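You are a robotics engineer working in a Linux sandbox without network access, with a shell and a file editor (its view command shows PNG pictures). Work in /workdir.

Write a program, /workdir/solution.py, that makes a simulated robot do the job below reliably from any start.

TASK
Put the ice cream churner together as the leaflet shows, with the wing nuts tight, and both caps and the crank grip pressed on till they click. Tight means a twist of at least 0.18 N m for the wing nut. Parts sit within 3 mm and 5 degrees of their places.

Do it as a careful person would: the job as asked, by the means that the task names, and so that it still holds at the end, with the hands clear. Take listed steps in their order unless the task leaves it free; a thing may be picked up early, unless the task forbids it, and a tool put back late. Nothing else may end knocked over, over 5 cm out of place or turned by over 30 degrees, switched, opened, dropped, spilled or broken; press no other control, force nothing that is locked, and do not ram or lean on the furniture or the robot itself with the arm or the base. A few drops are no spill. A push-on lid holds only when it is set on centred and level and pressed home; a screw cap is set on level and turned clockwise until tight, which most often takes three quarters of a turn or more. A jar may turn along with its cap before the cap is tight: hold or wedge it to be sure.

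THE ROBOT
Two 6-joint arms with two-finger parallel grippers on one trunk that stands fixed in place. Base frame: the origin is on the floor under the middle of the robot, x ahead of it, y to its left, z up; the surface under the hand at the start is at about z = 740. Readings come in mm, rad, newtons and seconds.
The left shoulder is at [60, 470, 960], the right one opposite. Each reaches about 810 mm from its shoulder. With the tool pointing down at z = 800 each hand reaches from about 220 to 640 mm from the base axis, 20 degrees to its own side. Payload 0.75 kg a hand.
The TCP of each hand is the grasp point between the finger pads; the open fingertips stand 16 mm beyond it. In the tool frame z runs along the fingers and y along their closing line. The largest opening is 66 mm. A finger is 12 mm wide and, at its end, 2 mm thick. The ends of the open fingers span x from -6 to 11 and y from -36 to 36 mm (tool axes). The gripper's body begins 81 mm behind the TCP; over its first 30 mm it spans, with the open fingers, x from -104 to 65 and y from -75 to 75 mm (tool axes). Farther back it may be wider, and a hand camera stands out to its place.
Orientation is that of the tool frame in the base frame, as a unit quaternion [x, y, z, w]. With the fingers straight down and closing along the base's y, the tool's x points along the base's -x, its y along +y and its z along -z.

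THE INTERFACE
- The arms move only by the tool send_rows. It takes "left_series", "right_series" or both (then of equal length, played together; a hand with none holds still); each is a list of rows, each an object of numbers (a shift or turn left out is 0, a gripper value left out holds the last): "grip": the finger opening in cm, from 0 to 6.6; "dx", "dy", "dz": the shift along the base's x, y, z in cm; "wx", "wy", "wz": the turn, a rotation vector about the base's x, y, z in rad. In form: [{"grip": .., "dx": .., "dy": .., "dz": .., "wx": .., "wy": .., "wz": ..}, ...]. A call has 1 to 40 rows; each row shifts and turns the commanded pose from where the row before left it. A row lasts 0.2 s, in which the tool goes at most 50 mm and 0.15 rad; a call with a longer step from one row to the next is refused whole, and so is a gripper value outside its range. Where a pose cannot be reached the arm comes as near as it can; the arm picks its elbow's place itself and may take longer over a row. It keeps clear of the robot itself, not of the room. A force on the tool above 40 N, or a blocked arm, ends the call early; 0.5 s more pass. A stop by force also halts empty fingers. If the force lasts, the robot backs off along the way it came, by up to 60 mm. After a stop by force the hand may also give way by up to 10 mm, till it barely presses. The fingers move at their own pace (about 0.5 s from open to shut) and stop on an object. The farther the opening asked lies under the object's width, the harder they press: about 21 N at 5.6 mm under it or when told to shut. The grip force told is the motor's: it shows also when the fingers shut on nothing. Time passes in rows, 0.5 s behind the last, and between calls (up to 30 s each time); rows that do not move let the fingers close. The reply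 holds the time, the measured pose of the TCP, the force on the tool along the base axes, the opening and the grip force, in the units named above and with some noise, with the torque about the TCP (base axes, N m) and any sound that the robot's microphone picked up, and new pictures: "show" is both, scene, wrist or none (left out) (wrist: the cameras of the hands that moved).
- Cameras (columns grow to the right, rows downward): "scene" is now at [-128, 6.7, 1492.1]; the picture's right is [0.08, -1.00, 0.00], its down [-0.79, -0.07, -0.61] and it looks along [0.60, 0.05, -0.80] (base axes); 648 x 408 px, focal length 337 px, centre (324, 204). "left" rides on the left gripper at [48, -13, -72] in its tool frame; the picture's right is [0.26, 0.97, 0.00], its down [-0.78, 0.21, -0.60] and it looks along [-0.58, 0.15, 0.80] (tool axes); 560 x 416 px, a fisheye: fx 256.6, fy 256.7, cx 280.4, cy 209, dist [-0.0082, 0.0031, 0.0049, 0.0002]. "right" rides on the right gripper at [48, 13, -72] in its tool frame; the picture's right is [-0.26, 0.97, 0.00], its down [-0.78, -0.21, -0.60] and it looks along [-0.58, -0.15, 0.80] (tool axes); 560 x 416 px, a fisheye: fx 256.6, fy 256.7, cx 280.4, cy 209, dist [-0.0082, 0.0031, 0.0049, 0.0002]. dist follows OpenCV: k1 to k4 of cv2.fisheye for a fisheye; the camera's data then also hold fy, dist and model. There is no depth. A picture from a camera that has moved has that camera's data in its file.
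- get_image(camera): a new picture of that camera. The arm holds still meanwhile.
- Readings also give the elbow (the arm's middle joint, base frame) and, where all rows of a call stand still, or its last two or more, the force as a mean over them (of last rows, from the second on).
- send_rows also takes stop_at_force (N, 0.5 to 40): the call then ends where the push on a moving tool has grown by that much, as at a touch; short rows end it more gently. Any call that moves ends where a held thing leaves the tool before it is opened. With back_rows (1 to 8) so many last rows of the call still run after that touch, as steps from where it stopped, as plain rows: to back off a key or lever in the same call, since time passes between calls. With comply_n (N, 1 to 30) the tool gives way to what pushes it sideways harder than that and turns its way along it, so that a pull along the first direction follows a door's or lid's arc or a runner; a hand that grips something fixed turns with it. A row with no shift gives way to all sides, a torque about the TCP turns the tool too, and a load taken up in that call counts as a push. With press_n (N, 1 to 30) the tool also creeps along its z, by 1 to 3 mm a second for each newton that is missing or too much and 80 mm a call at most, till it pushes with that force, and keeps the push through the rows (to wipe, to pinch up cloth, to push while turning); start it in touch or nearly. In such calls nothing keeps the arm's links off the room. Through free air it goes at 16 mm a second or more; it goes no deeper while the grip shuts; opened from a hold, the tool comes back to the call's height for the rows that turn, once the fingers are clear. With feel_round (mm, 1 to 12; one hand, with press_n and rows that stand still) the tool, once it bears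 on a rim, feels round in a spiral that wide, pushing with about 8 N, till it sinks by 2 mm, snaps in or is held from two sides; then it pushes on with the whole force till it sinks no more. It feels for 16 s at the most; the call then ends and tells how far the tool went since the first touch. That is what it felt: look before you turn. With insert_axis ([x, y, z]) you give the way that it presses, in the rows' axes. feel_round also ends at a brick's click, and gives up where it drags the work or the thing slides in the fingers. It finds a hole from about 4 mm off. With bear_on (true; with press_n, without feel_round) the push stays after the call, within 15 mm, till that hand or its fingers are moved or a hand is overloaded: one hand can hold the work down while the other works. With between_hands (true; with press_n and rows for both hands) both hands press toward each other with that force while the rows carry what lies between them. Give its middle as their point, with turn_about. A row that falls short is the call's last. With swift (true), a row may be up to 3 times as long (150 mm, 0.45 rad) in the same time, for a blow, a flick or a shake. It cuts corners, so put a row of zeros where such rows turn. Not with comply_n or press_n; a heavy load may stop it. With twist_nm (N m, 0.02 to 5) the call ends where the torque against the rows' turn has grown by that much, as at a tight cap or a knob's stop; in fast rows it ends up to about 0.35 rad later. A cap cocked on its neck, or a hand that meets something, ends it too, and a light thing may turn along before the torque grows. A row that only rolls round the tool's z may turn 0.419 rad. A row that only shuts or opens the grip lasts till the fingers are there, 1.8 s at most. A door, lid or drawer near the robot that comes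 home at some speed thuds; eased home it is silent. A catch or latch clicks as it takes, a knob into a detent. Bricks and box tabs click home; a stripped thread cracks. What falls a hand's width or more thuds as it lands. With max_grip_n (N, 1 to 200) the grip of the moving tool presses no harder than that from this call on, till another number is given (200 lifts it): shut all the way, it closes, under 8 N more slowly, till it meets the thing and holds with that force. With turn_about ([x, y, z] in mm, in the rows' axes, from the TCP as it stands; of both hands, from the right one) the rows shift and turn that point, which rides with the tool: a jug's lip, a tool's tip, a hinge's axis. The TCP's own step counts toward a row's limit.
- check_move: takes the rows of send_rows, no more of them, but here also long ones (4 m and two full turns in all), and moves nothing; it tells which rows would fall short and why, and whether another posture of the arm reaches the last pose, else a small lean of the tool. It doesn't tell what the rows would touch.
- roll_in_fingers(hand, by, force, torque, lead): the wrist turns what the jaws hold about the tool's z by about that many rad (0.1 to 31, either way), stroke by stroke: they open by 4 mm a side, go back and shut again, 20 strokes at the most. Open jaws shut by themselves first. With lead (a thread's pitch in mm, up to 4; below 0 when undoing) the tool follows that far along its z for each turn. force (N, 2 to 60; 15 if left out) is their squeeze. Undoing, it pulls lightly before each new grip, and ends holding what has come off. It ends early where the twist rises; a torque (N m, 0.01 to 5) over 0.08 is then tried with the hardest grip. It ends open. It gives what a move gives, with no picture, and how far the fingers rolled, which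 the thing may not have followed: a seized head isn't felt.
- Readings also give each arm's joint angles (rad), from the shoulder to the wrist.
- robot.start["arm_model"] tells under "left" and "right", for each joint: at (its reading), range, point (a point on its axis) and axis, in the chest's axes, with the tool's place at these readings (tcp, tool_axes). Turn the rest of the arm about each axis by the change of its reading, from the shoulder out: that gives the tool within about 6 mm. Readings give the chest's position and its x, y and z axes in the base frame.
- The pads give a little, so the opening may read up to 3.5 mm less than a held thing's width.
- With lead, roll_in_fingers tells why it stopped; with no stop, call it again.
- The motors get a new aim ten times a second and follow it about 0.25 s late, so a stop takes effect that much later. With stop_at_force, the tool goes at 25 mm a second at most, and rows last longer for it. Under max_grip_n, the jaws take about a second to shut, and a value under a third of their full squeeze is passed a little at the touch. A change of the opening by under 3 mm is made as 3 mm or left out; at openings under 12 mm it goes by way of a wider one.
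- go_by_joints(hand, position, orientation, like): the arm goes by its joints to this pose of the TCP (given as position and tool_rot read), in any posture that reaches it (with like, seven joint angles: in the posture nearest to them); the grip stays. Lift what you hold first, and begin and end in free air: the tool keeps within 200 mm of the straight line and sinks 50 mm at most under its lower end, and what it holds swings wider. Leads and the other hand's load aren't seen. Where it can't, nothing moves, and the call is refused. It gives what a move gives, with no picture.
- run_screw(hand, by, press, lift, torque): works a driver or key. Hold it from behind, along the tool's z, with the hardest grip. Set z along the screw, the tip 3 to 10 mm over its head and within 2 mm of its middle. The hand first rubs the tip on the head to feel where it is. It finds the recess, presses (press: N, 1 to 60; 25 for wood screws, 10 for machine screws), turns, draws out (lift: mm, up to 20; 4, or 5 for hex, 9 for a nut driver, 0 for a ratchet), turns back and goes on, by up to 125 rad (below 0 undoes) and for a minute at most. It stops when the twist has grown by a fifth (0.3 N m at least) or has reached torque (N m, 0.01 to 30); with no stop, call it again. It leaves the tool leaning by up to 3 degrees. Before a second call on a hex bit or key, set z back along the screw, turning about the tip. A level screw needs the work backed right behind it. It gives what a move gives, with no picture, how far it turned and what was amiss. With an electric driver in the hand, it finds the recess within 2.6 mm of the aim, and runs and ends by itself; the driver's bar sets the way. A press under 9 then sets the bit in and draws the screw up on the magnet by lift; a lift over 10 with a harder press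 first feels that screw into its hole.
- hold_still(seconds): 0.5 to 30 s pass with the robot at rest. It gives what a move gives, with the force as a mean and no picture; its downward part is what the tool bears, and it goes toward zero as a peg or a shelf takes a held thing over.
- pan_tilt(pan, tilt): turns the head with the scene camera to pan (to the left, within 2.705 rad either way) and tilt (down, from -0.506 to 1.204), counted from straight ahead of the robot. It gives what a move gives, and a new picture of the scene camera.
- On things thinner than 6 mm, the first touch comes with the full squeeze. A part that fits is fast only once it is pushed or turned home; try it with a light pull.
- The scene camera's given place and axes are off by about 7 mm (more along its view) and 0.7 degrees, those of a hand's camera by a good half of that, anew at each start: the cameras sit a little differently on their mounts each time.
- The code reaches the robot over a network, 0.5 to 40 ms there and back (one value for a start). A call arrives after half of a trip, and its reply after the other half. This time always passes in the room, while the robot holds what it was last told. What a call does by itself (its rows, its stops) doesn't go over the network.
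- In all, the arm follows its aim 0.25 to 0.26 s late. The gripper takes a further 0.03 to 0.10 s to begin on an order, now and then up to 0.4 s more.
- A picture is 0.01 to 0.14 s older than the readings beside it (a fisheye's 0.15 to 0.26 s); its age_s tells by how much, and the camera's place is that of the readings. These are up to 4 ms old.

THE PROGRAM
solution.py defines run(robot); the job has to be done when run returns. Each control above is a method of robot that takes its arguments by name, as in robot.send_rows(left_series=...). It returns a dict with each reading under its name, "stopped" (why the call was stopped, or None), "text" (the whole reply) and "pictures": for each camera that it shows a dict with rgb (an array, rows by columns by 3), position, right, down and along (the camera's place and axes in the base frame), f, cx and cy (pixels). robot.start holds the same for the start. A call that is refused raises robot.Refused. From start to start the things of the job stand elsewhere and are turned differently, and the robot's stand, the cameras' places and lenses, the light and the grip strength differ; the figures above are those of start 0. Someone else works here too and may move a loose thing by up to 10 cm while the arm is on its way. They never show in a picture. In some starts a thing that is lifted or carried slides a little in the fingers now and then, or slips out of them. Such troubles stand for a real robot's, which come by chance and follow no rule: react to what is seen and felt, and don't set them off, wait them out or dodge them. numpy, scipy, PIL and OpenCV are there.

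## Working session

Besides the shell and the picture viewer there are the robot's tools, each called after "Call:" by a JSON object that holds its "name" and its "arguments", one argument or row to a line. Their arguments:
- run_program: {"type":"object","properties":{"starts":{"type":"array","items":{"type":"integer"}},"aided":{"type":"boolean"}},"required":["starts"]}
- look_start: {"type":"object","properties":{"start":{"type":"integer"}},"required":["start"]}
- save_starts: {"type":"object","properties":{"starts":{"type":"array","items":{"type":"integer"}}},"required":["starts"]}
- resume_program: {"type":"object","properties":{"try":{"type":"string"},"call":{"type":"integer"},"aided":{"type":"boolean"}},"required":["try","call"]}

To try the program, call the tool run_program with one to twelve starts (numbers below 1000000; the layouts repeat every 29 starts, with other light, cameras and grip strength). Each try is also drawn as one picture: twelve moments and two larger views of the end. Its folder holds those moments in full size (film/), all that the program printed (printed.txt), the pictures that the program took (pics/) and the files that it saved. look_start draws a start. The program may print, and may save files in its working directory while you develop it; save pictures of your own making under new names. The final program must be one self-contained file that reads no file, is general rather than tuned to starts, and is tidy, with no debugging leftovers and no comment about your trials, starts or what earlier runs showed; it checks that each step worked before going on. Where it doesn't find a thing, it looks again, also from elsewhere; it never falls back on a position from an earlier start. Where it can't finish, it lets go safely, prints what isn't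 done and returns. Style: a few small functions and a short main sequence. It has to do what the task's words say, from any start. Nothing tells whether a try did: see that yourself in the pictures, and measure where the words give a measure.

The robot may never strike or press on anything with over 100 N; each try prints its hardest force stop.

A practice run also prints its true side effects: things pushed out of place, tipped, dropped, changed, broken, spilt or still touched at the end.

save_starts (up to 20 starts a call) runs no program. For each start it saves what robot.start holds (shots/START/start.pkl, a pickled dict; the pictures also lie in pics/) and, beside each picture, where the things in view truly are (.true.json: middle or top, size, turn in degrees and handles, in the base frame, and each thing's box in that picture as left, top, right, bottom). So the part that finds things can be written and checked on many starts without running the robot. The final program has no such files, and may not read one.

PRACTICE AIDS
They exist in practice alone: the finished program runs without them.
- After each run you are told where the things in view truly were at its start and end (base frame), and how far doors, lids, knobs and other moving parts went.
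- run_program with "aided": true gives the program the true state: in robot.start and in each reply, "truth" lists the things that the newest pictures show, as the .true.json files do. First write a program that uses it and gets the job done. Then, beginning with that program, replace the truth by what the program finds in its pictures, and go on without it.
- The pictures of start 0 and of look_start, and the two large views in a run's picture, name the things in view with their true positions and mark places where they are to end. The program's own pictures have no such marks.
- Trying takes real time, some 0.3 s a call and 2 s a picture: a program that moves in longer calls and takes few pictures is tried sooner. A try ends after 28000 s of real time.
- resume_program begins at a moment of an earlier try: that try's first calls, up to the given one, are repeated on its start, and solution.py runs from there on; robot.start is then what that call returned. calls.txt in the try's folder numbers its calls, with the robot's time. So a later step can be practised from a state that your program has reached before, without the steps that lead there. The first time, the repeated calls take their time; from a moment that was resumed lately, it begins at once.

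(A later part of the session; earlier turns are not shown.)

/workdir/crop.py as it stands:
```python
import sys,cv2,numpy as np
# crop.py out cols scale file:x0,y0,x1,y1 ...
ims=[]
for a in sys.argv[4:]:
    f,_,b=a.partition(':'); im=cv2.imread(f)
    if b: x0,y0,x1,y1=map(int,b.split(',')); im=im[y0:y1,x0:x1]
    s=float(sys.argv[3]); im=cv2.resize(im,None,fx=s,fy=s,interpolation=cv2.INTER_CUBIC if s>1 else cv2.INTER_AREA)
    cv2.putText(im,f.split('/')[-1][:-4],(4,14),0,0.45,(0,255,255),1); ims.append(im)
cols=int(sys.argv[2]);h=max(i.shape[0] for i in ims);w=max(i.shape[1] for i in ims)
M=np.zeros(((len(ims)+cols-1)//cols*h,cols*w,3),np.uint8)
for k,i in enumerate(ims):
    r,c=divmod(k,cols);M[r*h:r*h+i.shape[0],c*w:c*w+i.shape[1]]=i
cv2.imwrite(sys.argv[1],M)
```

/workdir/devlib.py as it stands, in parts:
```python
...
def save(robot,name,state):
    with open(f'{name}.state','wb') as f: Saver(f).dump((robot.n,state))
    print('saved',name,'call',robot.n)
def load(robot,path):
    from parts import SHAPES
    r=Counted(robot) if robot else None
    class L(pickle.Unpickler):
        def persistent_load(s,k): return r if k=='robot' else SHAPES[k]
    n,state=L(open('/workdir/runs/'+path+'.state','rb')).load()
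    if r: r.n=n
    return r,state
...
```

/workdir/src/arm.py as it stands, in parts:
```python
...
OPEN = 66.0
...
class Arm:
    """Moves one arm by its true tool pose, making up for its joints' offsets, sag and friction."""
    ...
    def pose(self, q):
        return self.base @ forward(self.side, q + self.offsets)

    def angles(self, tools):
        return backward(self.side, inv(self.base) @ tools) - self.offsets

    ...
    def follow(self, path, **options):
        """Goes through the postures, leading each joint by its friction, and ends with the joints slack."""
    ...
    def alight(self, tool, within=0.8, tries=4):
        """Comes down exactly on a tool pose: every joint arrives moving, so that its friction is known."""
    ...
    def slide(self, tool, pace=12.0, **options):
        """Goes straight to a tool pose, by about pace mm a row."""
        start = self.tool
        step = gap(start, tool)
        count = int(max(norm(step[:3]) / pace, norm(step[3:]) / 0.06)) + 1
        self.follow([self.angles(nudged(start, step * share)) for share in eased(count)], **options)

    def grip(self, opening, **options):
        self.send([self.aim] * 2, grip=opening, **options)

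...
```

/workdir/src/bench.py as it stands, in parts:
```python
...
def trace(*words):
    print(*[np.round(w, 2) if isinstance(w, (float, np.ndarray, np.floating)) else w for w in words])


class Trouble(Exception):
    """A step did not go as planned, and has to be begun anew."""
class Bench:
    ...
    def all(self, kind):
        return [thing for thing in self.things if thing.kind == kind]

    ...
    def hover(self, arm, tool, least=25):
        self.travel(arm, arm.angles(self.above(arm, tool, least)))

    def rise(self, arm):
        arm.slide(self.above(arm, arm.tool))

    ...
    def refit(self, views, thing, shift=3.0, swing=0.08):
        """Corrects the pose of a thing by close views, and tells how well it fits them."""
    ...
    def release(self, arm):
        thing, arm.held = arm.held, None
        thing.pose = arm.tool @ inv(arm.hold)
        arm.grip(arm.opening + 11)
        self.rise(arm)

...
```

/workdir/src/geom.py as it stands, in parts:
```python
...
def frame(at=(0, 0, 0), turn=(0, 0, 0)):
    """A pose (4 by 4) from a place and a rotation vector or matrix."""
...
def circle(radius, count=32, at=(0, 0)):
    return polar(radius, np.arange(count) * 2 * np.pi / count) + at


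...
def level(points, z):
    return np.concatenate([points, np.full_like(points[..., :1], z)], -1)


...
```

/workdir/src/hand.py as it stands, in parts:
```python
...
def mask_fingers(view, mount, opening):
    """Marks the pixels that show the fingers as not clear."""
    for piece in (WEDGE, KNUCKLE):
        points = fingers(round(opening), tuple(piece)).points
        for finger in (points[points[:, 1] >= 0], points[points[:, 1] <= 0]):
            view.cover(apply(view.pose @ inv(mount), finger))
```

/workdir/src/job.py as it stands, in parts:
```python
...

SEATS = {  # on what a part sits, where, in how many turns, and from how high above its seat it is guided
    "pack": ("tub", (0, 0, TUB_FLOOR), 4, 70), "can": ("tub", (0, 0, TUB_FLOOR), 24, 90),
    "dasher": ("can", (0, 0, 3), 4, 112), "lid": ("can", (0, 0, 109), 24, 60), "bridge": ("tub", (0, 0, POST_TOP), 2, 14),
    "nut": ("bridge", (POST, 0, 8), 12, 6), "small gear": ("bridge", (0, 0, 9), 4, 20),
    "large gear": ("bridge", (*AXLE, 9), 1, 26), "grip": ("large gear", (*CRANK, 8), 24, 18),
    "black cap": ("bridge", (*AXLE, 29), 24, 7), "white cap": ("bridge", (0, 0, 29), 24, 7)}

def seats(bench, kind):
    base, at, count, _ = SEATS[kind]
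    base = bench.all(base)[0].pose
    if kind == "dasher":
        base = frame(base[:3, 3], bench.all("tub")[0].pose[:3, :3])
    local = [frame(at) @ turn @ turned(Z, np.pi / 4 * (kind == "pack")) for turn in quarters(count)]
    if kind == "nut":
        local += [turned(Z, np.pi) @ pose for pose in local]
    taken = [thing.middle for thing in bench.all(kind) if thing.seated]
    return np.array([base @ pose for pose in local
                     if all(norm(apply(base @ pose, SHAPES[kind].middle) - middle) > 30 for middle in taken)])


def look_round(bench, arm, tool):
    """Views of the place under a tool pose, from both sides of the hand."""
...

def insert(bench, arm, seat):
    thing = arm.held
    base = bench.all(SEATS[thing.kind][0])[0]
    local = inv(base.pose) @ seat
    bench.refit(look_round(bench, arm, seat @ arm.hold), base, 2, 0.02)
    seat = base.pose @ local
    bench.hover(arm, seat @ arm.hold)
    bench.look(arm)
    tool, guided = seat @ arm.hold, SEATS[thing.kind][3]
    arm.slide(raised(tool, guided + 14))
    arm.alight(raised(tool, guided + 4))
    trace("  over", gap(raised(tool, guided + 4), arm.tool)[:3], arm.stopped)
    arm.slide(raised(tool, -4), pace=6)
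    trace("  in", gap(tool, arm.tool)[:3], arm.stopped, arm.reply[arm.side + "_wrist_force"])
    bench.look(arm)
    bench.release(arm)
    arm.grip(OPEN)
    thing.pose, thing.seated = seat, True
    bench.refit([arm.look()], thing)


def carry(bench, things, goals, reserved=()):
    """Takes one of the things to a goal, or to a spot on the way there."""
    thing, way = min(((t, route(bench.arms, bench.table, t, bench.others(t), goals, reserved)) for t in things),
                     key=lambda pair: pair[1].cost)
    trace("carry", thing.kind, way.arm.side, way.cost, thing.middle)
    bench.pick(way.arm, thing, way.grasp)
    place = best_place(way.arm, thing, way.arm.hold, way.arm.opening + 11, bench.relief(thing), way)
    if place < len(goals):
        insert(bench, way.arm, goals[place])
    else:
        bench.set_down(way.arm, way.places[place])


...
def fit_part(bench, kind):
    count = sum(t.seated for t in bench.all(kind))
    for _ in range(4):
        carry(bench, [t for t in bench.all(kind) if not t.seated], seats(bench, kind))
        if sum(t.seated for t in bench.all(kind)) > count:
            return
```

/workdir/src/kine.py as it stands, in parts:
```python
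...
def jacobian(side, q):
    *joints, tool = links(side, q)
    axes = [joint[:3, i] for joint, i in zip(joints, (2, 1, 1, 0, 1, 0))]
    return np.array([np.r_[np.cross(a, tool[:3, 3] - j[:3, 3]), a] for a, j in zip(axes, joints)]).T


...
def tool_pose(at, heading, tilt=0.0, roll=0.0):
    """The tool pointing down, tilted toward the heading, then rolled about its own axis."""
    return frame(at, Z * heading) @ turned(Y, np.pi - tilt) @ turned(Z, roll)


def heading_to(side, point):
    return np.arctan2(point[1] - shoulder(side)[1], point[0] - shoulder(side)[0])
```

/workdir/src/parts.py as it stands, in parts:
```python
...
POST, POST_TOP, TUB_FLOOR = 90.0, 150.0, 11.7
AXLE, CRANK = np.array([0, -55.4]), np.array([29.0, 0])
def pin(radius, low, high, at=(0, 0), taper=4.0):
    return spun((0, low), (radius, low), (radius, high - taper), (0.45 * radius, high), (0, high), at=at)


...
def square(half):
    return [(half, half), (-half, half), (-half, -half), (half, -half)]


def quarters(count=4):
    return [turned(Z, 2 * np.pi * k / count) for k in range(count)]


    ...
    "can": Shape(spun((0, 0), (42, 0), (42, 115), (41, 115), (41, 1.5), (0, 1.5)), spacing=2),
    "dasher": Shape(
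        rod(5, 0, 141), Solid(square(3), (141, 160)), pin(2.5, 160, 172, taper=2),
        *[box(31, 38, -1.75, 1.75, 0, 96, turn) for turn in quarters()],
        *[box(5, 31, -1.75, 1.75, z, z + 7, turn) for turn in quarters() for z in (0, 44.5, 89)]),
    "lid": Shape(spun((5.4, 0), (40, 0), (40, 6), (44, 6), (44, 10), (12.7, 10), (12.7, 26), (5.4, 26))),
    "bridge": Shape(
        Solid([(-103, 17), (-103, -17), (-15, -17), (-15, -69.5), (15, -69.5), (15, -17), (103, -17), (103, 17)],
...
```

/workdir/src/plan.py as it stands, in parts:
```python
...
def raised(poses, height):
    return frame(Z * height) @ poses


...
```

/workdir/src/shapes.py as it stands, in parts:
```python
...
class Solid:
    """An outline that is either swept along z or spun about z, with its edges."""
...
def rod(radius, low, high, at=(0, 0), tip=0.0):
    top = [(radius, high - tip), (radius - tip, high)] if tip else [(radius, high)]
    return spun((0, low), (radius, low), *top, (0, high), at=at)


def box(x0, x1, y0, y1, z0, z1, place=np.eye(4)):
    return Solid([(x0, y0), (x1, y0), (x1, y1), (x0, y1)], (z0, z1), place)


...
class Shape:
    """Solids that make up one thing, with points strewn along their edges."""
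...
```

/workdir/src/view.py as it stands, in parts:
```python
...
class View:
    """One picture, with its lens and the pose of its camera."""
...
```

View /workdir/tmp/a.png

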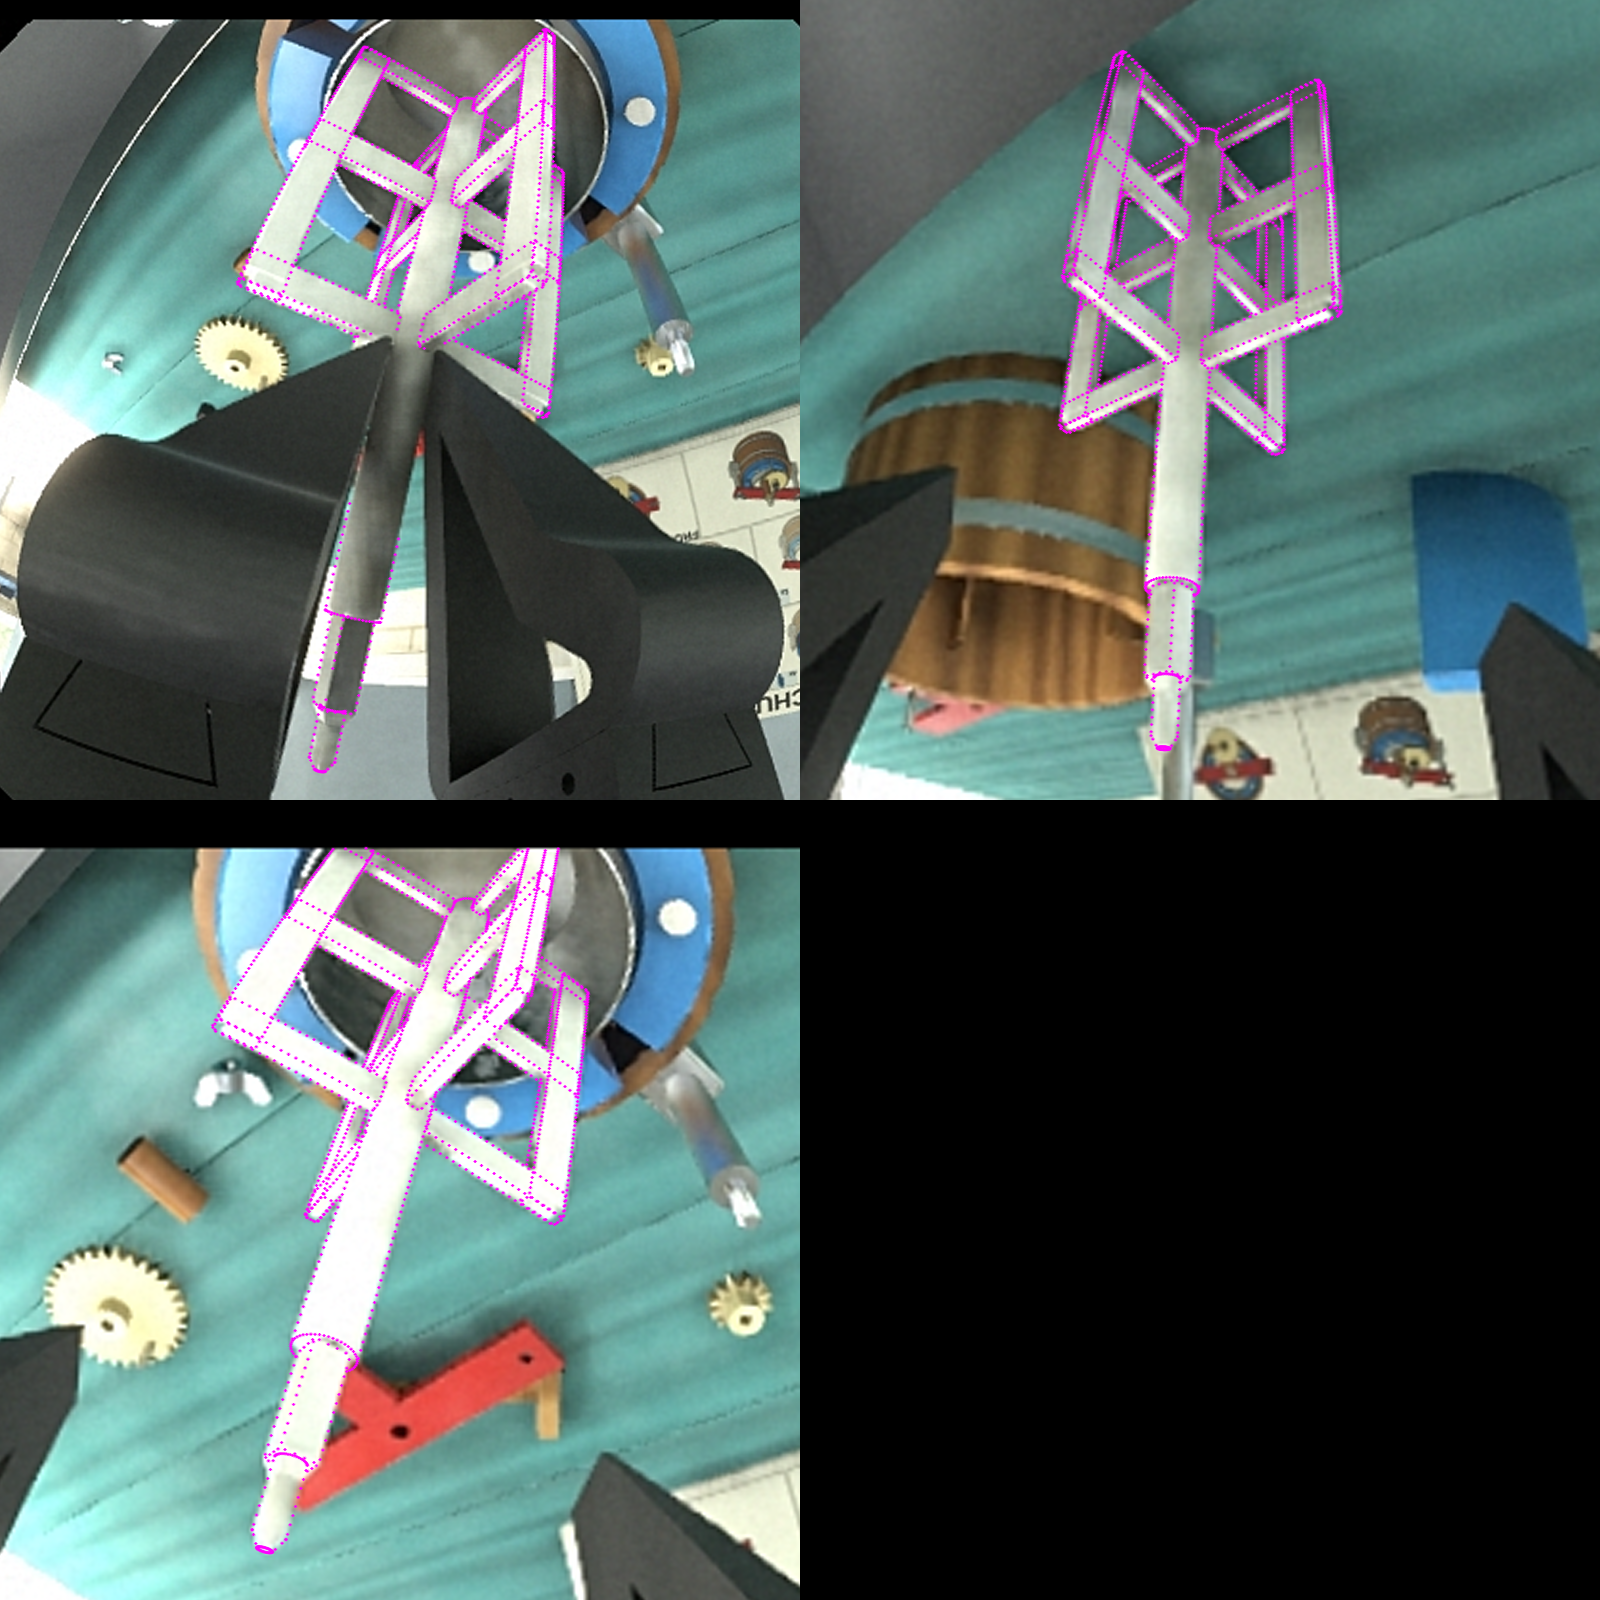

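```bash
cd /workdir && python3 - <<'E'
import re
s=open('src/parts.py').read()
a=s.index('    "dasher": Shape('); b=s.index('    "lid"')
s=s[:a]+'''    "dasher": Shape(
        rod(5, 0, 141), Solid(square(3), (141, 159)), pin(2.4, 159, 172, taper=2.3),
        *[box(29.5, 38, -1.5, 1.5, 0, 88.2, turn) for turn in quarters()],
        *[box(5, 29.5, -1.5, 1.5, low, high, turn) for turn in quarters()
          for low, high in ((0, 6.7), (39.7, 48), (81.3, 88.2))]),
'''+s[b:]
open('src/parts.py','w').write(s)
s=open('src/job.py').read()
a=s.index('def insert('); b=s.index('def carry(')
s=s[:a]+'''def sink(arm, tool, stops):
    """Lowers the hand to a tool pose, feeling round at each stop where it is held up. Tells how high it stays."""
    for stop in stops:
        for sway in (0, 1.5, 2.5, 3.5):
            if sway:
                arm.sway(raised(tool, stop - 4), sway)
            else:
                arm.slide(raised(tool, stop), pace=6)
            miss = -gap(arm.tool, tool)
            trace("  sink", stop, sway, miss[:3], arm.stopped, arm.reply[arm.side + "_wrist_force"])
            if miss[2] < max(stop, -1) + 2.5:
                break
        else:
            break
    return miss[2]


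def insert(bench, arm, seat):
    thing = arm.held
    base = bench.all(SEATS[thing.kind][0])[0]
    local = inv(base.pose) @ seat
    bench.refit(look_round(bench, arm, seat @ arm.hold), base, 2, 0.02)
    seat = base.pose @ local
    bench.hover(arm, seat @ arm.hold)
    bench.look(arm)
    tool, entries = seat @ arm.hold, SEATS[thing.kind][3]
    arm.slide(raised(tool, entries[0] + 14))
    arm.alight(raised(tool, entries[0] + 4))
    trace("  over", gap(raised(tool, entries[0] + 4), arm.tool)[:3], arm.stopped)
    bench.look(arm)
    if sink(arm, tool, [entry - 6 for entry in entries if entry > 6] + [-2]) > 2.5:
        bench.look(arm)
        raise Trouble("jammed")
    bench.look(arm)
    bench.release(arm)
    arm.grip(OPEN)
    thing.pose, thing.seated = seat, True
    bench.refit([arm.look()], thing)


'''+s[b:]
a=s.index('SEATS = {'); b=s.index('def seats(')
s=s[:a]+'''SEATS = {  # on what a part sits, where, in how many turns, and the heights above its seat at which it enters
    "pack": ("tub", (0, 0, TUB_FLOOR), 4, (78, 57)), "can": ("tub", (0, 0, TUB_FLOOR), 24, (96,)),
    "dasher": ("can", (0, 0, 3), 4, (112,)), "lid": ("can", (0, 0, 109), 24, (66, 35, 7)),
    "bridge": ("tub", (0, 0, POST_TOP), 2, (37, 16, 7)),
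    "nut": ("bridge", (POST, 0, 8), 12, (8,)), "small gear": ("bridge", (0, 0, 9), 4, (28, 17)),
    "large gear": ("bridge", (*AXLE, 9), 1, (29, 8)), "grip": ("large gear", (*CRANK, 8), 24, (20,)),
    "black cap": ("bridge", (*AXLE, 29), 24, (9,)), "white cap": ("bridge", (0, 0, 29), 24, (9,))}


'''+s[b:]
open('src/job.py','w').write(s)
s=open('src/arm.py').read()
s=s.replace('''    def grip(self, opening''','''    def sway(self, tool, radius):
        """Circles about a tool pose, and comes back to it."""
        shifts = level(np.r_[circle(radius, 8), circle(radius, 8)[:2], [(0, 0)]], 0)
        self.follow([self.angles(frame(shift) @ tool) for shift in shifts])

    def grip(self, opening''')
open('src/arm.py','w').write(s)
E
cat >> devlib.py <<'E'
def log_views(bench):
    """every wrist view goes to views.pkl with the calibrated poses"""
    from arm import Arm
    plain=Arm.look
    def look(arm):
        v=plain(arm)
        with open('views.pkl','ab') as f:
            pickle.dump(dict(n=arm.robot.n,side=arm.side,picture=v.picture,pose=v.pose,tool=v.tool,mount=arm.mount,opening=arm.opening,q=arm.q,
                 held=arm.held and arm.held.kind,hold=arm.hold,things=[(t.kind,t.pose) for t in bench.things],truth=arm.reply.get('truth')),f)
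        return v
    Arm.look=look
def views(run):
    from view import View
    from hand import mask_fingers
    out={}
    with open(f'/workdir/runs/{run}/views.pkl','rb') as f:
        while True:
            try: d=pickle.load(f)
            except EOFError: return out
            v=View(d['picture'],d['pose']); mask_fingers(v,d['mount'],d['opening']); v.__dict__.update({k:d[k] for k in d if k not in('picture','pose')}); out[d['n']]=v
E
cat > solution.py <<'E'
import sys; sys.path.insert(0,'/workdir')
from devlib import *
from job import *
def run(robot):
    robot,bench=load(robot,'018_start5/can4'); log_views(bench)
    can=bench.all('can')[0]; can.pose[2,3]=TABLE+TUB_FLOOR
    for kind in ['dasher','lid','bridge']:
        fit_part(bench,kind); save(robot,kind,bench)
        print(bench.all(kind)[0].pose[:3,3])
E
```

```text
(no output)
```

Call:
{"name": "resume_program", "arguments": {
  "try": "018_start5",
  "call": 184
}}

```text
start 5: the program crashed; ended at 532 s after 29 calls; force stops 0; side effects: ch dasher is still touched; picture: runs/020_start5/film.png
truly, at the start (base frame, mm): churn tub middle [325.0, 117.0, 823.0], turned -166.0 degrees; cold pack middle [513.0, 512.0, 789.0], turned -180.0 degrees; cold pack middle [361.0, 560.0, 789.0], turned -32.0 degrees; cold pack middle [556.0, 394.0, 789.0], turned 128.0 degrees; cold pack middle [467.0, 275.0, 789.0], turned 129.0 degrees; churn can middle [395.0, 439.0, 797.0], turned 8.0 degrees; churn dasher middle [246.0, 289.0, 826.0], turned 177.0 degrees; churn lid middle [240.0, 470.0, 753.0], turned -116.0 degrees; churn bridge middle [472.0, -157.0, 773.0], turned -83.0 degrees; small gear middle [521.0, 47.0, 750.0], turned 56.0 degrees; large gear middle [345.0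, -238.0, 754.0], turned -1.0 degrees; wing nut middle [265.0, -362.0, 746.0], turned 109.0 degrees; wing nut middle [290.0, -91.0, 746.0], turned 53.0 degrees; white shaft cap middle [411.0, -12.0, 748.0], turned -27.0 degrees; black axle cap middle [371.0, -340.0, 748.0], turned 75.0 degrees; wooden crank grip middle [304.0, -150.0, 749.0], turned -178.0 degrees
truly, at the end (base frame, mm): churn tub middle [273.0, 42.0, 823.0], turned -163.0 degrees; cold pack middle [296.0, 87.0, 801.0], turned 62.0 degrees; cold pack middle [318.0, 16.0, 801.0], turned -28.0 degrees; cold pack middle [251.0, -5.0, 801.0], turned -117.0 degrees; cold pack middle [227.0, 65.0, 801.0], turned 154.0 degrees; churn can middle [274.0, 41.0, 810.0], turned 121.0 degrees; churn dasher middle [274.0, 39.0, 843.0], turned -71.0 degrees; churn lid middle [240.0, 470.0, 753.0], turned -116.0 degrees; churn bridge middle [472.0, -157.0, 773.0], turned -83.0 degrees; small gear middle [521.0, 47.0, 750.0], turned 56.0 degrees; large gear middle [345.0, -238.0, 754.0], turned -1.0 degrees; wing nut middle [265.0, -362.0, 746.0], turned 109.0 degrees; wing nut middle [290.0, -91.0, 746.0], turned 53.0 degrees; white shaft cap middle [411.0, -12.0, 748.0], turned -27.0 degrees; black axle cap middle [371.0, -340.0, 748.0], turned 75.0 degrees; wooden crank grip middle [304.0, -150.0, 749.0], turned -178.0 degrees
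carry dasher left 0.31 [242.21 292.49 826.  ]
  see dasher 0.66 [-0.27 -0.3   0.46 -0.01 -0.08  0.31]
  shut 8.5 10 [ 1.09 -0.16  0.26] None
  hold 0.64 [ 0.18 -0.02 -0.18  0.11 -0.34  0.01]
  hold 0.61 [-0.25 -0.05 -0.19 -0.04  0.13  0.14]
  hold 0.62 [ 0.02 -0.06  0.   -0.01 -0.02  0.01]
  see can 0.6 [ 0.89  1.6  -0.42 -0.03 -0.08  0.  ]
  hold 0.61 [-0.14  0.02  0.31 -0.05  0.01  0.05]
  over [-0.41  0.83 -0.16] None
  hold 0.66 [ 0.01 -0.08 -0.4   0.05  0.11  0.22]
  sink 106 0 [ -1.02   0.56 103.93] None [-0.3, -0.2, -1.6]
  sink -2 0 [ 1.5  -2.62  2.48] None [1.2, -2.2, 3.0]
  sink -2 1.5 [ 0.46 -3.41  2.41] None [-1.4, 2.6, 5.5]
  sink -2 2.5 [ 1.45 -4.73  2.73] None [-0.5, 1.4, 5.9]
  sink -2 3.5 [ 1.63 -3.78  2.61] None [0.3, 2.9, 2.6]
  hold 0.56 [-2.32  3.85 -0.99  1.97  1.33  1.81]
Traceback (most recent call last):
  File "solution.py", line 8, in run
    fit_part(bench,kind); save(robot,kind,bench)
    ~~~~~~~~^^^^^^^^^^^^
  File "/workdir/src/job.py", line 110, in fit_part
    carry(bench, [t for t in bench.all(kind) if not t.seated], seats(bench, kind))
    ~~~~~^^^^^^^^^^^^^^^^^^^^^^^^^^^^^^^^^^^^^^^^^^^^^^^^^^^^^^^^^^^^^^^^^^^^^^^^^
  File "/workdir/src/job.py", line 88, in carry
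    insert(bench, way.arm, goals[place])
    ~~~~~~^^^^^^^^^^^^^^^^^^^^^^^^^^^^^^
  File "/workdir/src/job.py", line 72, in insert
    raise Trouble("jammed")
bench.Trouble: jammed
```

```bash
cd /workdir && sed -i 's/"dasher": ("can", (0, 0, 3), 4, (112,))/"dasher": ("can", (0, 0, 4.5), 4, (110,))/' src/job.py && python3 - <<'E'
s=open('devlib.py').read()
s=s.replace('''    Arm.look=look
''','''    Arm.look=look
    send=Arm.send
    def logged(arm,aims,*a,**k):
        q0=arm.q; send(arm,aims,*a,**k); r=arm.reply
        with open('sends.pkl','ab') as f:
            pickle.dump(dict(n=arm.robot.n,side=arm.side,aims=aims,q0=q0,q=arm.q,t=r['t'],w=np.r_[r[arm.side+'_wrist_force'],r[arm.side+'_moment']],held=arm.held and arm.held.kind,stopped=arm.stopped,trim=arm.trim.copy(),text=r['text']),f)
    Arm.send=logged
def records(path):
    out=[]
    with open(f'/workdir/runs/{path}.pkl','rb') as f:
        while True:
            try: out.append(pickle.load(f))
            except EOFError: return out
''')
open('devlib.py','w').write(s)
E
```

```text
(no output)
```

Call:
{"name": "resume_program", "arguments": {
  "try": "018_start5",
  "call": 184
}}

```text
start 5: the program ran to its end; ended at 660 s after 94 calls; force stops 0; side effects: none; picture: runs/021_start5/film.png
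truly, at the start (base frame, mm): churn tub middle [325.0, 117.0, 823.0], turned -166.0 degrees; cold pack middle [513.0, 512.0, 789.0], turned -180.0 degrees; cold pack middle [361.0, 560.0, 789.0], turned -32.0 degrees; cold pack middle [556.0, 394.0, 789.0], turned 128.0 degrees; cold pack middle [467.0, 275.0, 789.0], turned 129.0 degrees; churn can middle [395.0, 439.0, 797.0], turned 8.0 degrees; churn dasher middle [246.0, 289.0, 826.0], turned 177.0 degrees; churn lid middle [240.0, 470.0, 753.0], turned -116.0 degrees; churn bridge middle [472.0, -157.0, 773.0], turned -83.0 degrees; small gear middle [521.0, 47.0, 750.0], turned 56.0 degrees; large gear middle [345.0, -238.0, 754.0], turned -1.0 degrees; wing nut middle [265.0, -362.0, 746.0], turned 109.0 degrees; wing nut middle [290.0, -91.0, 746.0], turned 53.0 degrees; white shaft cap middle [411.0, -12.0, 748.0], turned -27.0 degrees; black axle cap middle [371.0, -340.0, 748.0], turned 75.0 degrees; wooden crank grip middle [304.0, -150.0, 749.0], turned -178.0 degrees
truly, at the end (base frame, mm): churn tub middle [273.0, 42.0, 823.0], turned -163.0 degrees; cold pack middle [296.0, 87.0, 801.0], turned 62.0 degrees; cold pack middle [318.0, 16.0, 801.0], turned -28.0 degrees; cold pack middle [251.0, -5.0, 801.0], turned -117.0 degrees; cold pack middle [227.0, 65.0, 801.0], turned 154.0 degrees; churn can middle [273.0, 41.0, 809.0], turned 121.0 degrees; churn dasher middle [273.0, 41.0, 842.0], turned -73.0 degrees; churn lid middle [273.0, 41.0, 874.0], turned 59.0 degrees; churn bridge middle [282.0, 15.0, 906.0], turned 17.0 degrees; small gear middle [521.0, 47.0, 750.0], turned 56.0 degrees; large gear middle [345.0, -238.0, 754.0], turned -1.0 degrees; wing nut middle [265.0, -362.0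, 746.0], turned 109.0 degrees; wing nut middle [290.0, -91.0, 746.0], turned 53.0 degrees; white shaft cap middle [411.0, -12.0, 748.0], turned -27.0 degrees; black axle cap middle [371.0, -340.0, 748.0], turned 75.0 degrees; wooden crank grip middle [304.0, -150.0, 749.0], turned -178.0 degrees
carry dasher left 0.31 [242.21 292.49 826.  ]
  see dasher 0.67 [-0.36 -0.41  0.31 -0.   -0.08  0.27]
  shut 8.5 10 [ 0.31  0.1  -0.92] None
  hold 0.69 [ 1.31  1.5   0.37  0.27 -0.61 -0.12]
  hold 0.64 [-0.27 -0.12 -0.09 -0.1   0.1   0.16]
  hold 0.66 [-0.08 -0.06  0.02 -0.01  0.04  0.03]
  see can 0.59 [ 1.28  1.41 -0.54  0.01 -0.03  0.  ]
  hold 0.62 [ 0.08 -0.05  0.01 -0.08 -0.07  0.  ]
  over [-0.57  0.3   0.14] None
  hold 0.63 [-0.09 -0.07 -0.24  0.02  0.11  0.2 ]
  sink 104 0 [ -1.48   0.57 103.29] None [-0.7, 0.4, -1.0]
  sink -2 0 [ 0.88 -2.23  0.73] None [0.9, -1.3, 1.5]
  hold 0.52 [-0.61  0.97  0.27  0.45  0.27  0.1 ]
  see dasher 0.58 [ 0.64 -1.56  0.17  0.05  0.01  0.33]
saved dasher call 214
[271.69  42.63 755.83]
carry lid left 0.44 [236.37 473.21 753.  ]
  see lid 0.73 [ 1.44  0.43 -0.17  0.01  0.   -0.  ]
  shut 24.5 25.4 [0.97 0.32 0.03] None
  hold 0.72 [ 0.24  0.45 -0.14  0.18  0.07  0.61]
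  hold 0.72 [-0.01 -0.04  0.06 -0.02  0.11 -0.54]
  hold 0.74 [-0.    0.02  0.04 -0.05 -0.08  0.45]
  see can 0.6 [-0.22 -0.3   0.12 -0.02 -0.06  0.  ]
  hold 0.74 [-0.   -0.   -0.05 -0.12  0.19  0.1 ]
  over [-0.26  0.29  0.21] None
  hold 0.73 [ 0.02 -0.01 -0.05  0.15 -0.12 -0.37]
  sink 60 0 [-0.29  1.02 59.88] None [0.0, 2.0, -1.2]
  sink 29 0 [-0.56  0.36 29.65] None [0.6, -0.9, -1.7]
  sink 1 0 [-0.36 -0.12  3.56] None [1.9, -2.3, 0.5]
  sink 1 1.5 [-0.32 -0.69  1.08] None [1.6, -1.7, 2.0]
  sink -2 0 [-1.01 -0.69  1.13] None [-0.3, 1.7, -1.2]
  hold 0.65 [ 0.03  0.04 -0.19 -0.09  0.58 -0.37]
  see lid 0.67 [-0.75 -0.49  1.35 -0.01  0.06 -0.  ]
saved lid call 248
[269.93  43.71 861.63]
carry bridge right 0.33 [ 469.14 -153.21  772.78]
  see bridge 0.79 [ 0.49 -0.1  -0.07 -0.    0.15 -0.01]
  shut 29.6 30 [0.22 0.18 1.05] None
  hold 0.69 [ 0.06  0.21 -0.17  0.06 -0.11  0.23]
  hold 0.69 [-0.04 -0.09  0.14  0.01 -0.03  0.02]
  see tub 0.54 [ 0.47  0.67 -0.36  0.02 -0.01  0.28]
  hold 0.71 [ 0.08 -0.02  0.04 -0.05  0.    0.02]
  over [0.28 0.44 1.07] None
  hold 0.71 [-0.    0.02 -0.01  0.06  0.01 -0.02]
  sink 31 0 [ 0.24 -1.08 30.97] None [-0.5, -0.8, -1.5]
  sink 10 0 [-0.3  -0.68 11.08] None [-4.3, -9.6, -3.8]
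  sink 1 0 [-0.4  -0.77  3.17] None [-5.3, -11.2, -3.6]
  sink -2 0 [-0.12 -0.47 -0.55] None [-3.8, -10.5, -3.7]
  hold 0.72 [-0.02  0.03  0.36  0.58  0.14  0.03]
  see bridge 0.74 [-0.45 -0.03 -1.1   5.35  1.7   0.06]
saved bridge call 278
[269.56  45.18 889.29]
```

```bash
cd /workdir && cat > k1.py <<'E'
from devlib import *
from arm import *
R=records('021_start5/sends')
A=[];B=[];Q=[]
for r in R:
    if r['stopped']: continue
    J=jacobian(r['side'],r['q']).copy(); J[:3]/=1000
    A.append(r['aims'][-1]-r['q']); B.append(J.T@r['w']); Q.append(r['q'])
A,B,Q=map(np.array,(A,B,Q))
for j in range(6):
    reach=UPPER[2]*np.sin(Q[:,1])+UPPER[0]*np.cos(Q[:,1]); f=-np.cos(Q[:,1]+Q[:,2]-np.pi/2*0)
    M=np.c_[B[:,j],np.ones(len(A)),reach/300,np.sin(Q[:,1]+Q[:,2])]
    c=np.linalg.lstsq(M,A[:,j]*1e3,rcond=None)[0]
    print(j,'mrad/Nm',c,'res',(M@c-A[:,j]*1e3).std(),'spread',(A[:,j]*1e3).std(),'torque range',B[:,j].min(),B[:,j].max())
print(R[-8]['text'])
E
python3 k1.py; P=runs/021_start5/pics; ls $P | grep png | tail -8 | tr '\n' ' '; python3 crop.py tmp/a.png 2 1.2 $(ls $P/*.png | tail -4)
```

```text
0 mrad/Nm [ -3.35 -19.08   9.32   9.14] res 2.687360950119692 spread 4.253345004083161 torque range -0.5011148234761053 0.7134513476653753
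1 mrad/Nm [ -4.16 -17.66  -5.47   8.26] res 4.686431644347512 spread 6.381675830076669 torque range -3.570410459979233 2.535388328575995
2 mrad/Nm [ -0.3   14.44   3.23 -35.48] res 5.987425520276348 spread 8.522943208339019 torque range -2.791991581572148 4.183584779764223
3 mrad/Nm [ 0.98 -3.85 -1.07  7.19] res 3.053711811531622 spread 3.2760355680582602 torque range -0.31432972125085257 0.3028416838600577
4 mrad/Nm [-3.76 11.51 -4.66 -3.91] res 5.593603928596784 spread 6.5520640315174115 torque range -1.4531153731393396 2.4508019718002245
5 mrad/Nm [-29.07 -22.16  19.14   4.55] res 4.812400023927836 spread 7.052704833625208 torque range -0.1087426087187047 0.1169854748959576
t: 651.9
left_position: [316.2, 539.6, 1080.8]
left_tool_rot: [-0.194, 0.98, -0.042, 0.018]
left_wrist_force: [0.6, -0.6, 0.0]
left_moment: [-0.03, -0.01, -0.01]
left_opening: 66.0
left_grip_force: 0.2
left_joint angles: [-0.332, -0.326, 0.0, 1.841, 0.089, 1.602, 0.063]
left_elbow: [23.0, 456.9, 1262.9]
right_position: [279.9, 22.0, 917.5]
right_tool_rot: [0.802, -0.596, -0.005, -0.037]
right_wrist_force: [-4.3, -9.6, -3.8]
right_moment: [0.08, -0.11, -0.09]
right_opening: 29.6
right_grip_force: 31.8
right_joint angles: [1.152, 0.646, 0.0, 1.082, -0.005, 1.34, -0.712]
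right_elbow: [153.1, -262.1, 1163.9]
right joints allow a turn about the tool's z of: [3.665, -2.269]
chest position: [-0.2, 0.2, 960.1]
chest axes: [[1.0, 0.0, 0.0], [0.0, 1.0, 0.0], [0.0, 0.0, 1.0]]
head pan, tilt: [0.002, 0.902]
289_left.png 295_right.png 302_right.png 304_right.png 306_right.png 311_right.png 317_right.png 321_right.png 
```

View /workdir/tmp/a.png

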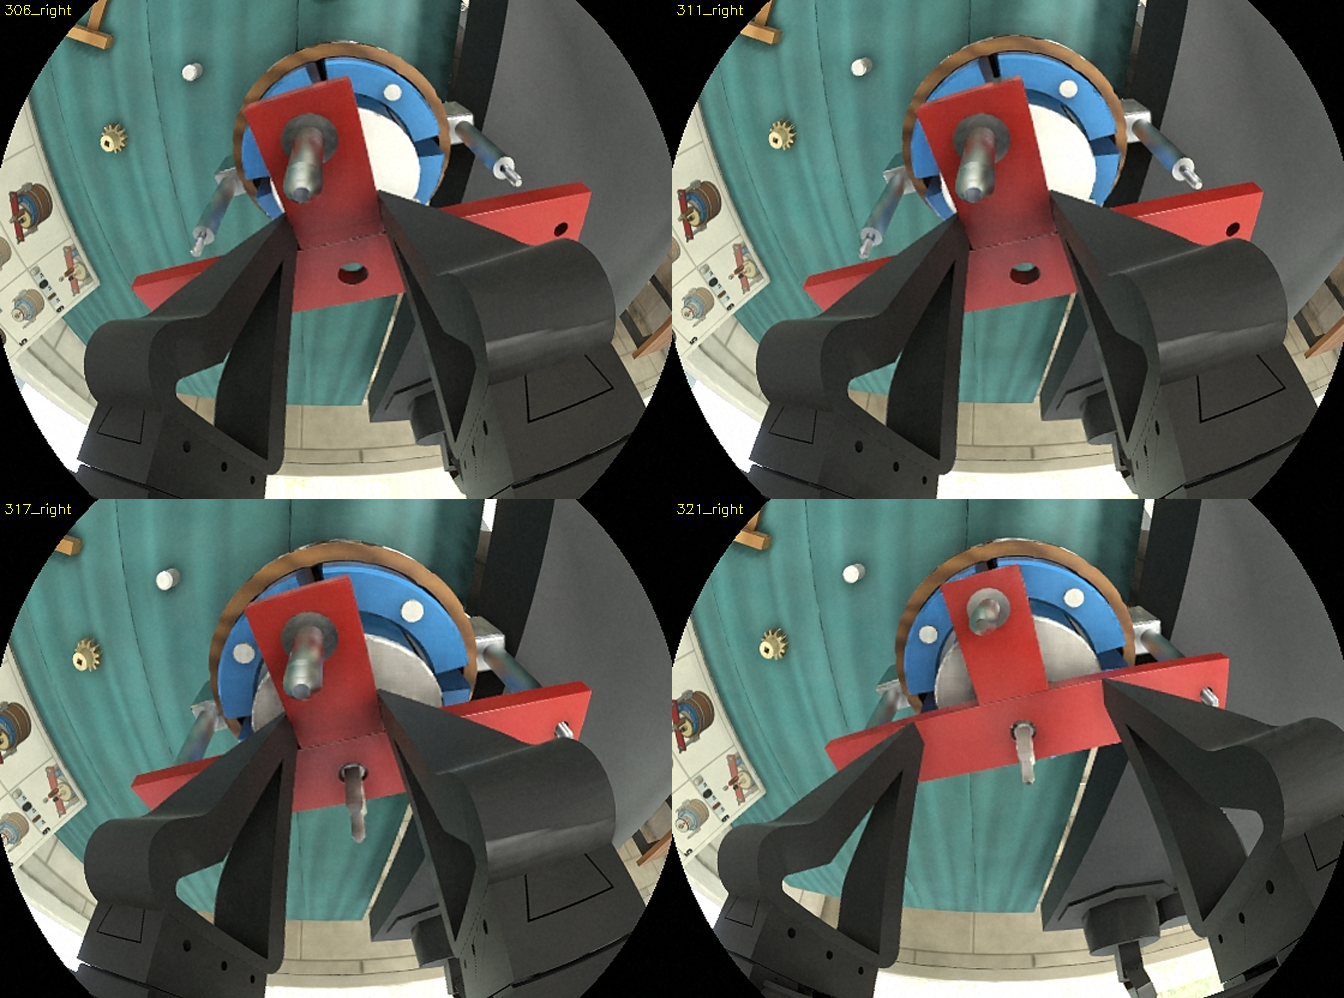

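```bash
cd /workdir
cat > solution.py <<'E'
import sys; sys.path.insert(0,'/workdir')
from devlib import *
from job import *
def run(robot):
    robot,bench=load(robot,'021_start5/bridge'); log_views(bench)
    arm=bench.arms[0]; rng=np.random.default_rng(0)
    arm.grip(0)
    for at,tilt,roll in (((380,300),0,0),((420,200),0.4,1.5)):
        tool=tool_pose((*at,TABLE+16.6*np.cos(tilt)),heading_to('left',at),tilt,roll)
        bench.hover(arm,tool); arm.slide(raised(tool,12)); arm.alight(raised(tool,3))
        q0=arm.angles(tool); J=jacobian('left',q0+arm.offsets)[:3]/1000
        K=np.array([43,265,227,10,37,10.])
        for F in [(0,0,-4),(0,0,-8),(0,0,-12),(0,0,-16),(0,0,-20),(3,0,-20),(6,0,-20),(0,0,-20),(-3,0,-20),(-6,0,-20),(0,0,-20),(0,3,-20),(0,6,-20),(0,0,-20),(0,-3,-20),(0,-6,-20),(0,0,-20),(0,0,-12),(0,0,-4),(0,0,0)]:
            aim=q0+arm.sag(q0)+(J.T@F)/K*np.array([.5,1,1,.3,1,1])
            arm.send([(aim+arm.aim)/2,aim,aim,aim,aim])
            print(F,gap(tool,arm.tool)[:3],arm.reply['left_wrist_force'],arm.reply['left_moment'],(aim-arm.q)*1e3,arm.stopped)
            if arm.stopped: break
        bench.rise(arm)
E
```

```text
(no output)
```

Call:
{"name": "resume_program", "arguments": {
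  "try": "021_start5",
  "call": 278
}}

```text
start 5: the program ran to its end; ended at 759 s after 53 calls; force stops 0; side effects: none; picture: runs/022_start5/film.png
truly, at the start (base frame, mm): churn tub middle [325.0, 117.0, 823.0], turned -166.0 degrees; cold pack middle [513.0, 512.0, 789.0], turned -180.0 degrees; cold pack middle [361.0, 560.0, 789.0], turned -32.0 degrees; cold pack middle [556.0, 394.0, 789.0], turned 128.0 degrees; cold pack middle [467.0, 275.0, 789.0], turned 129.0 degrees; churn can middle [395.0, 439.0, 797.0], turned 8.0 degrees; churn dasher middle [246.0, 289.0, 826.0], turned 177.0 degrees; churn lid middle [240.0, 470.0, 753.0], turned -116.0 degrees; churn bridge middle [472.0, -157.0, 773.0], turned -83.0 degrees; small gear middle [521.0, 47.0, 750.0], turned 56.0 degrees; large gear middle [345.0, -238.0, 754.0], turned -1.0 degrees; wing nut middle [265.0, -362.0, 746.0], turned 109.0 degrees; wing nut middle [290.0, -91.0, 746.0], turned 53.0 degrees; white shaft cap middle [411.0, -12.0, 748.0], turned -27.0 degrees; black axle cap middle [371.0, -340.0, 748.0], turned 75.0 degrees; wooden crank grip middle [304.0, -150.0, 749.0], turned -178.0 degrees
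truly, at the end (base frame, mm): churn tub middle [273.0, 42.0, 823.0], turned -163.0 degrees; cold pack middle [296.0, 87.0, 801.0], turned 62.0 degrees; cold pack middle [318.0, 16.0, 801.0], turned -28.0 degrees; cold pack middle [251.0, -5.0, 801.0], turned -117.0 degrees; cold pack middle [227.0, 65.0, 801.0], turned 154.0 degrees; churn can middle [273.0, 41.0, 809.0], turned 121.0 degrees; churn dasher middle [273.0, 41.0, 842.0], turned -73.0 degrees; churn lid middle [273.0, 41.0, 874.0], turned 59.0 degrees; churn bridge middle [282.0, 15.0, 906.0], turned 17.0 degrees; small gear middle [521.0, 47.0, 750.0], turned 56.0 degrees; large gear middle [345.0, -238.0, 754.0], turned -1.0 degrees; wing nut middle [265.0, -362.0, 746.0], turned 109.0 degrees; wing nut middle [290.0, -91.0, 746.0], turned 53.0 degrees; white shaft cap middle [411.0, -12.0, 748.0], turned -27.0 degrees; black axle cap middle [371.0, -340.0, 748.0], turned 75.0 degrees; wooden crank grip middle [304.0, -150.0, 749.0], turned -178.0 degrees
, 0) [-1.11 -0.06 -0.53] [-0.9, 0.6, -0.9] [-0.02, 0.03, -0.06] [ -6.03 -21.04 -16.31   3.3   12.83 -19.4 ] None
(0, 0, -4) [-1.5   0.5   0.36] [-1.3, 1.1, 5.4] [0.09, 0.07, -0.01] [-12.08 -12.34  -9.82  55.38   8.06 -68.09] None
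(0, 0, -8) [-1.41  0.59  0.36] [-0.8, -0.8, 6.2] [-0.01, -0.16, -0.03] [-12.35  -5.59  -5.24  55.16  16.17 -64.57] None
(0, 0, -12) [-1.45  0.63  0.22] [0.8, -0.4, 8.1] [-0.02, -0.24, -0.04] [-10.37   0.58   0.82  32.86  21.3  -42.57] None
(0, 0, -16) [-1.53  0.73  0.16] [2.4, -1.2, 8.9] [-0.07, -0.3, -0.14] [ -8.56   7.16   6.34  12.75  26.78 -33.71] None
(0, 0, -20) [-1.52  0.72  0.13] [4.0, -4.0, 14.0] [0.09, -0.14, -0.1] [-11.15  13.43  12.77  38.96  30.81 -60.37] None
(3, 0, -20) [-1.39  0.69  0.09] [0.1, -2.7, 16.0] [0.1, -0.03, -0.02] [ -3.31  11.16   9.17  55.86  17.39 -72.66] None
(6, 0, -20) [-1.27  0.63 -0.06] [-5.2, 0.8, 17.6] [0.11, -0.06, 0.04] [  8.26   8.85   4.37  36.02   7.32 -53.35] None
(0, 0, -20) [-1.38  0.65  0.03] [2.2, -1.7, 16.2] [0.0, -0.36, -0.19] [-10.27  12.8   13.85  29.15  29.95 -47.61] None
(-3, 0, -20) [-1.51  0.71  0.13] [6.7, -3.3, 13.1] [-0.04, -0.45, -0.07] [-21.3   14.58  20.69  42.54  35.9  -64.82] None
(-6, 0, -20) [-2.03  0.75  0.15] [11.2, -4.0, 13.2] [-0.05, -0.55, -0.16] [-29.66  17.06  24.73  35.59  46.22 -55.62] None
(0, 0, -20) [-2.04  0.65  0.05] [3.9, -3.4, 15.5] [0.19, -0.06, -0.07] [-10.58  13.05  15.8   39.59  22.16 -56.81] None
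(0, 3, -20) [-2.04  0.79  0.05] [4.6, -6.0, 16.8] [0.07, -0.06, -0.08] [  1.69  14.28  20.33  42.18  27.95 -57.25] None
(0, 6, -20) [-2.01  0.96 -0.01] [5.6, -8.6, 14.3] [-0.06, -0.17, -0.19] [ 15.83  15.61  23.61  26.39  36.68 -42.99] None
(0, 0, -20) [-2.09  0.7  -0.  ] [4.2, -1.8, 15.4] [0.16, -0.05, -0.14] [ -8.03  12.67  17.37  13.8   18.75 -32.71] None
(0, -3, -20) [-2.14  0.58  0.04] [3.3, 0.3, 17.9] [0.23, -0.05, 0.0] [-22.36  11.67  12.37  31.57  13.43 -50.35] None
(0, -6, -20) [-2.12  0.5   0.13] [0.3, 5.5, 19.9] [0.36, 0.01, 0.01] [-35.99  10.71   7.66  41.04   7.54 -56.66] None
(0, 0, -20) [-2.19  0.74 -0.04] [1.0, -0.8, 15.4] [-0.01, -0.31, -0.08] [ -8.21  13.61  12.7   17.24  28.06 -38.46] None
(0, 0, -12) [-2.12  0.67  0.22] [0.5, -1.2, 10.9] [0.08, -0.04, 0.04] [-10.58   0.63   3.83  41.46  11.09 -55.9 ] None
(0, 0, -4) [-2.18  0.53  0.32] [-2.3, 2.9, 6.0] [0.04, -0.06, 0.01] [ -8.94 -12.28  -7.24  29.1   -0.77 -43.  ] None
(0, 0, 0) [-1.3  -1.03  0.94] [-1.4, -0.1, 0.3] [0.02, 0.13, 0.08] [-11.2  -19.39 -10.97  71.83  -2.03 -79.86] None
```

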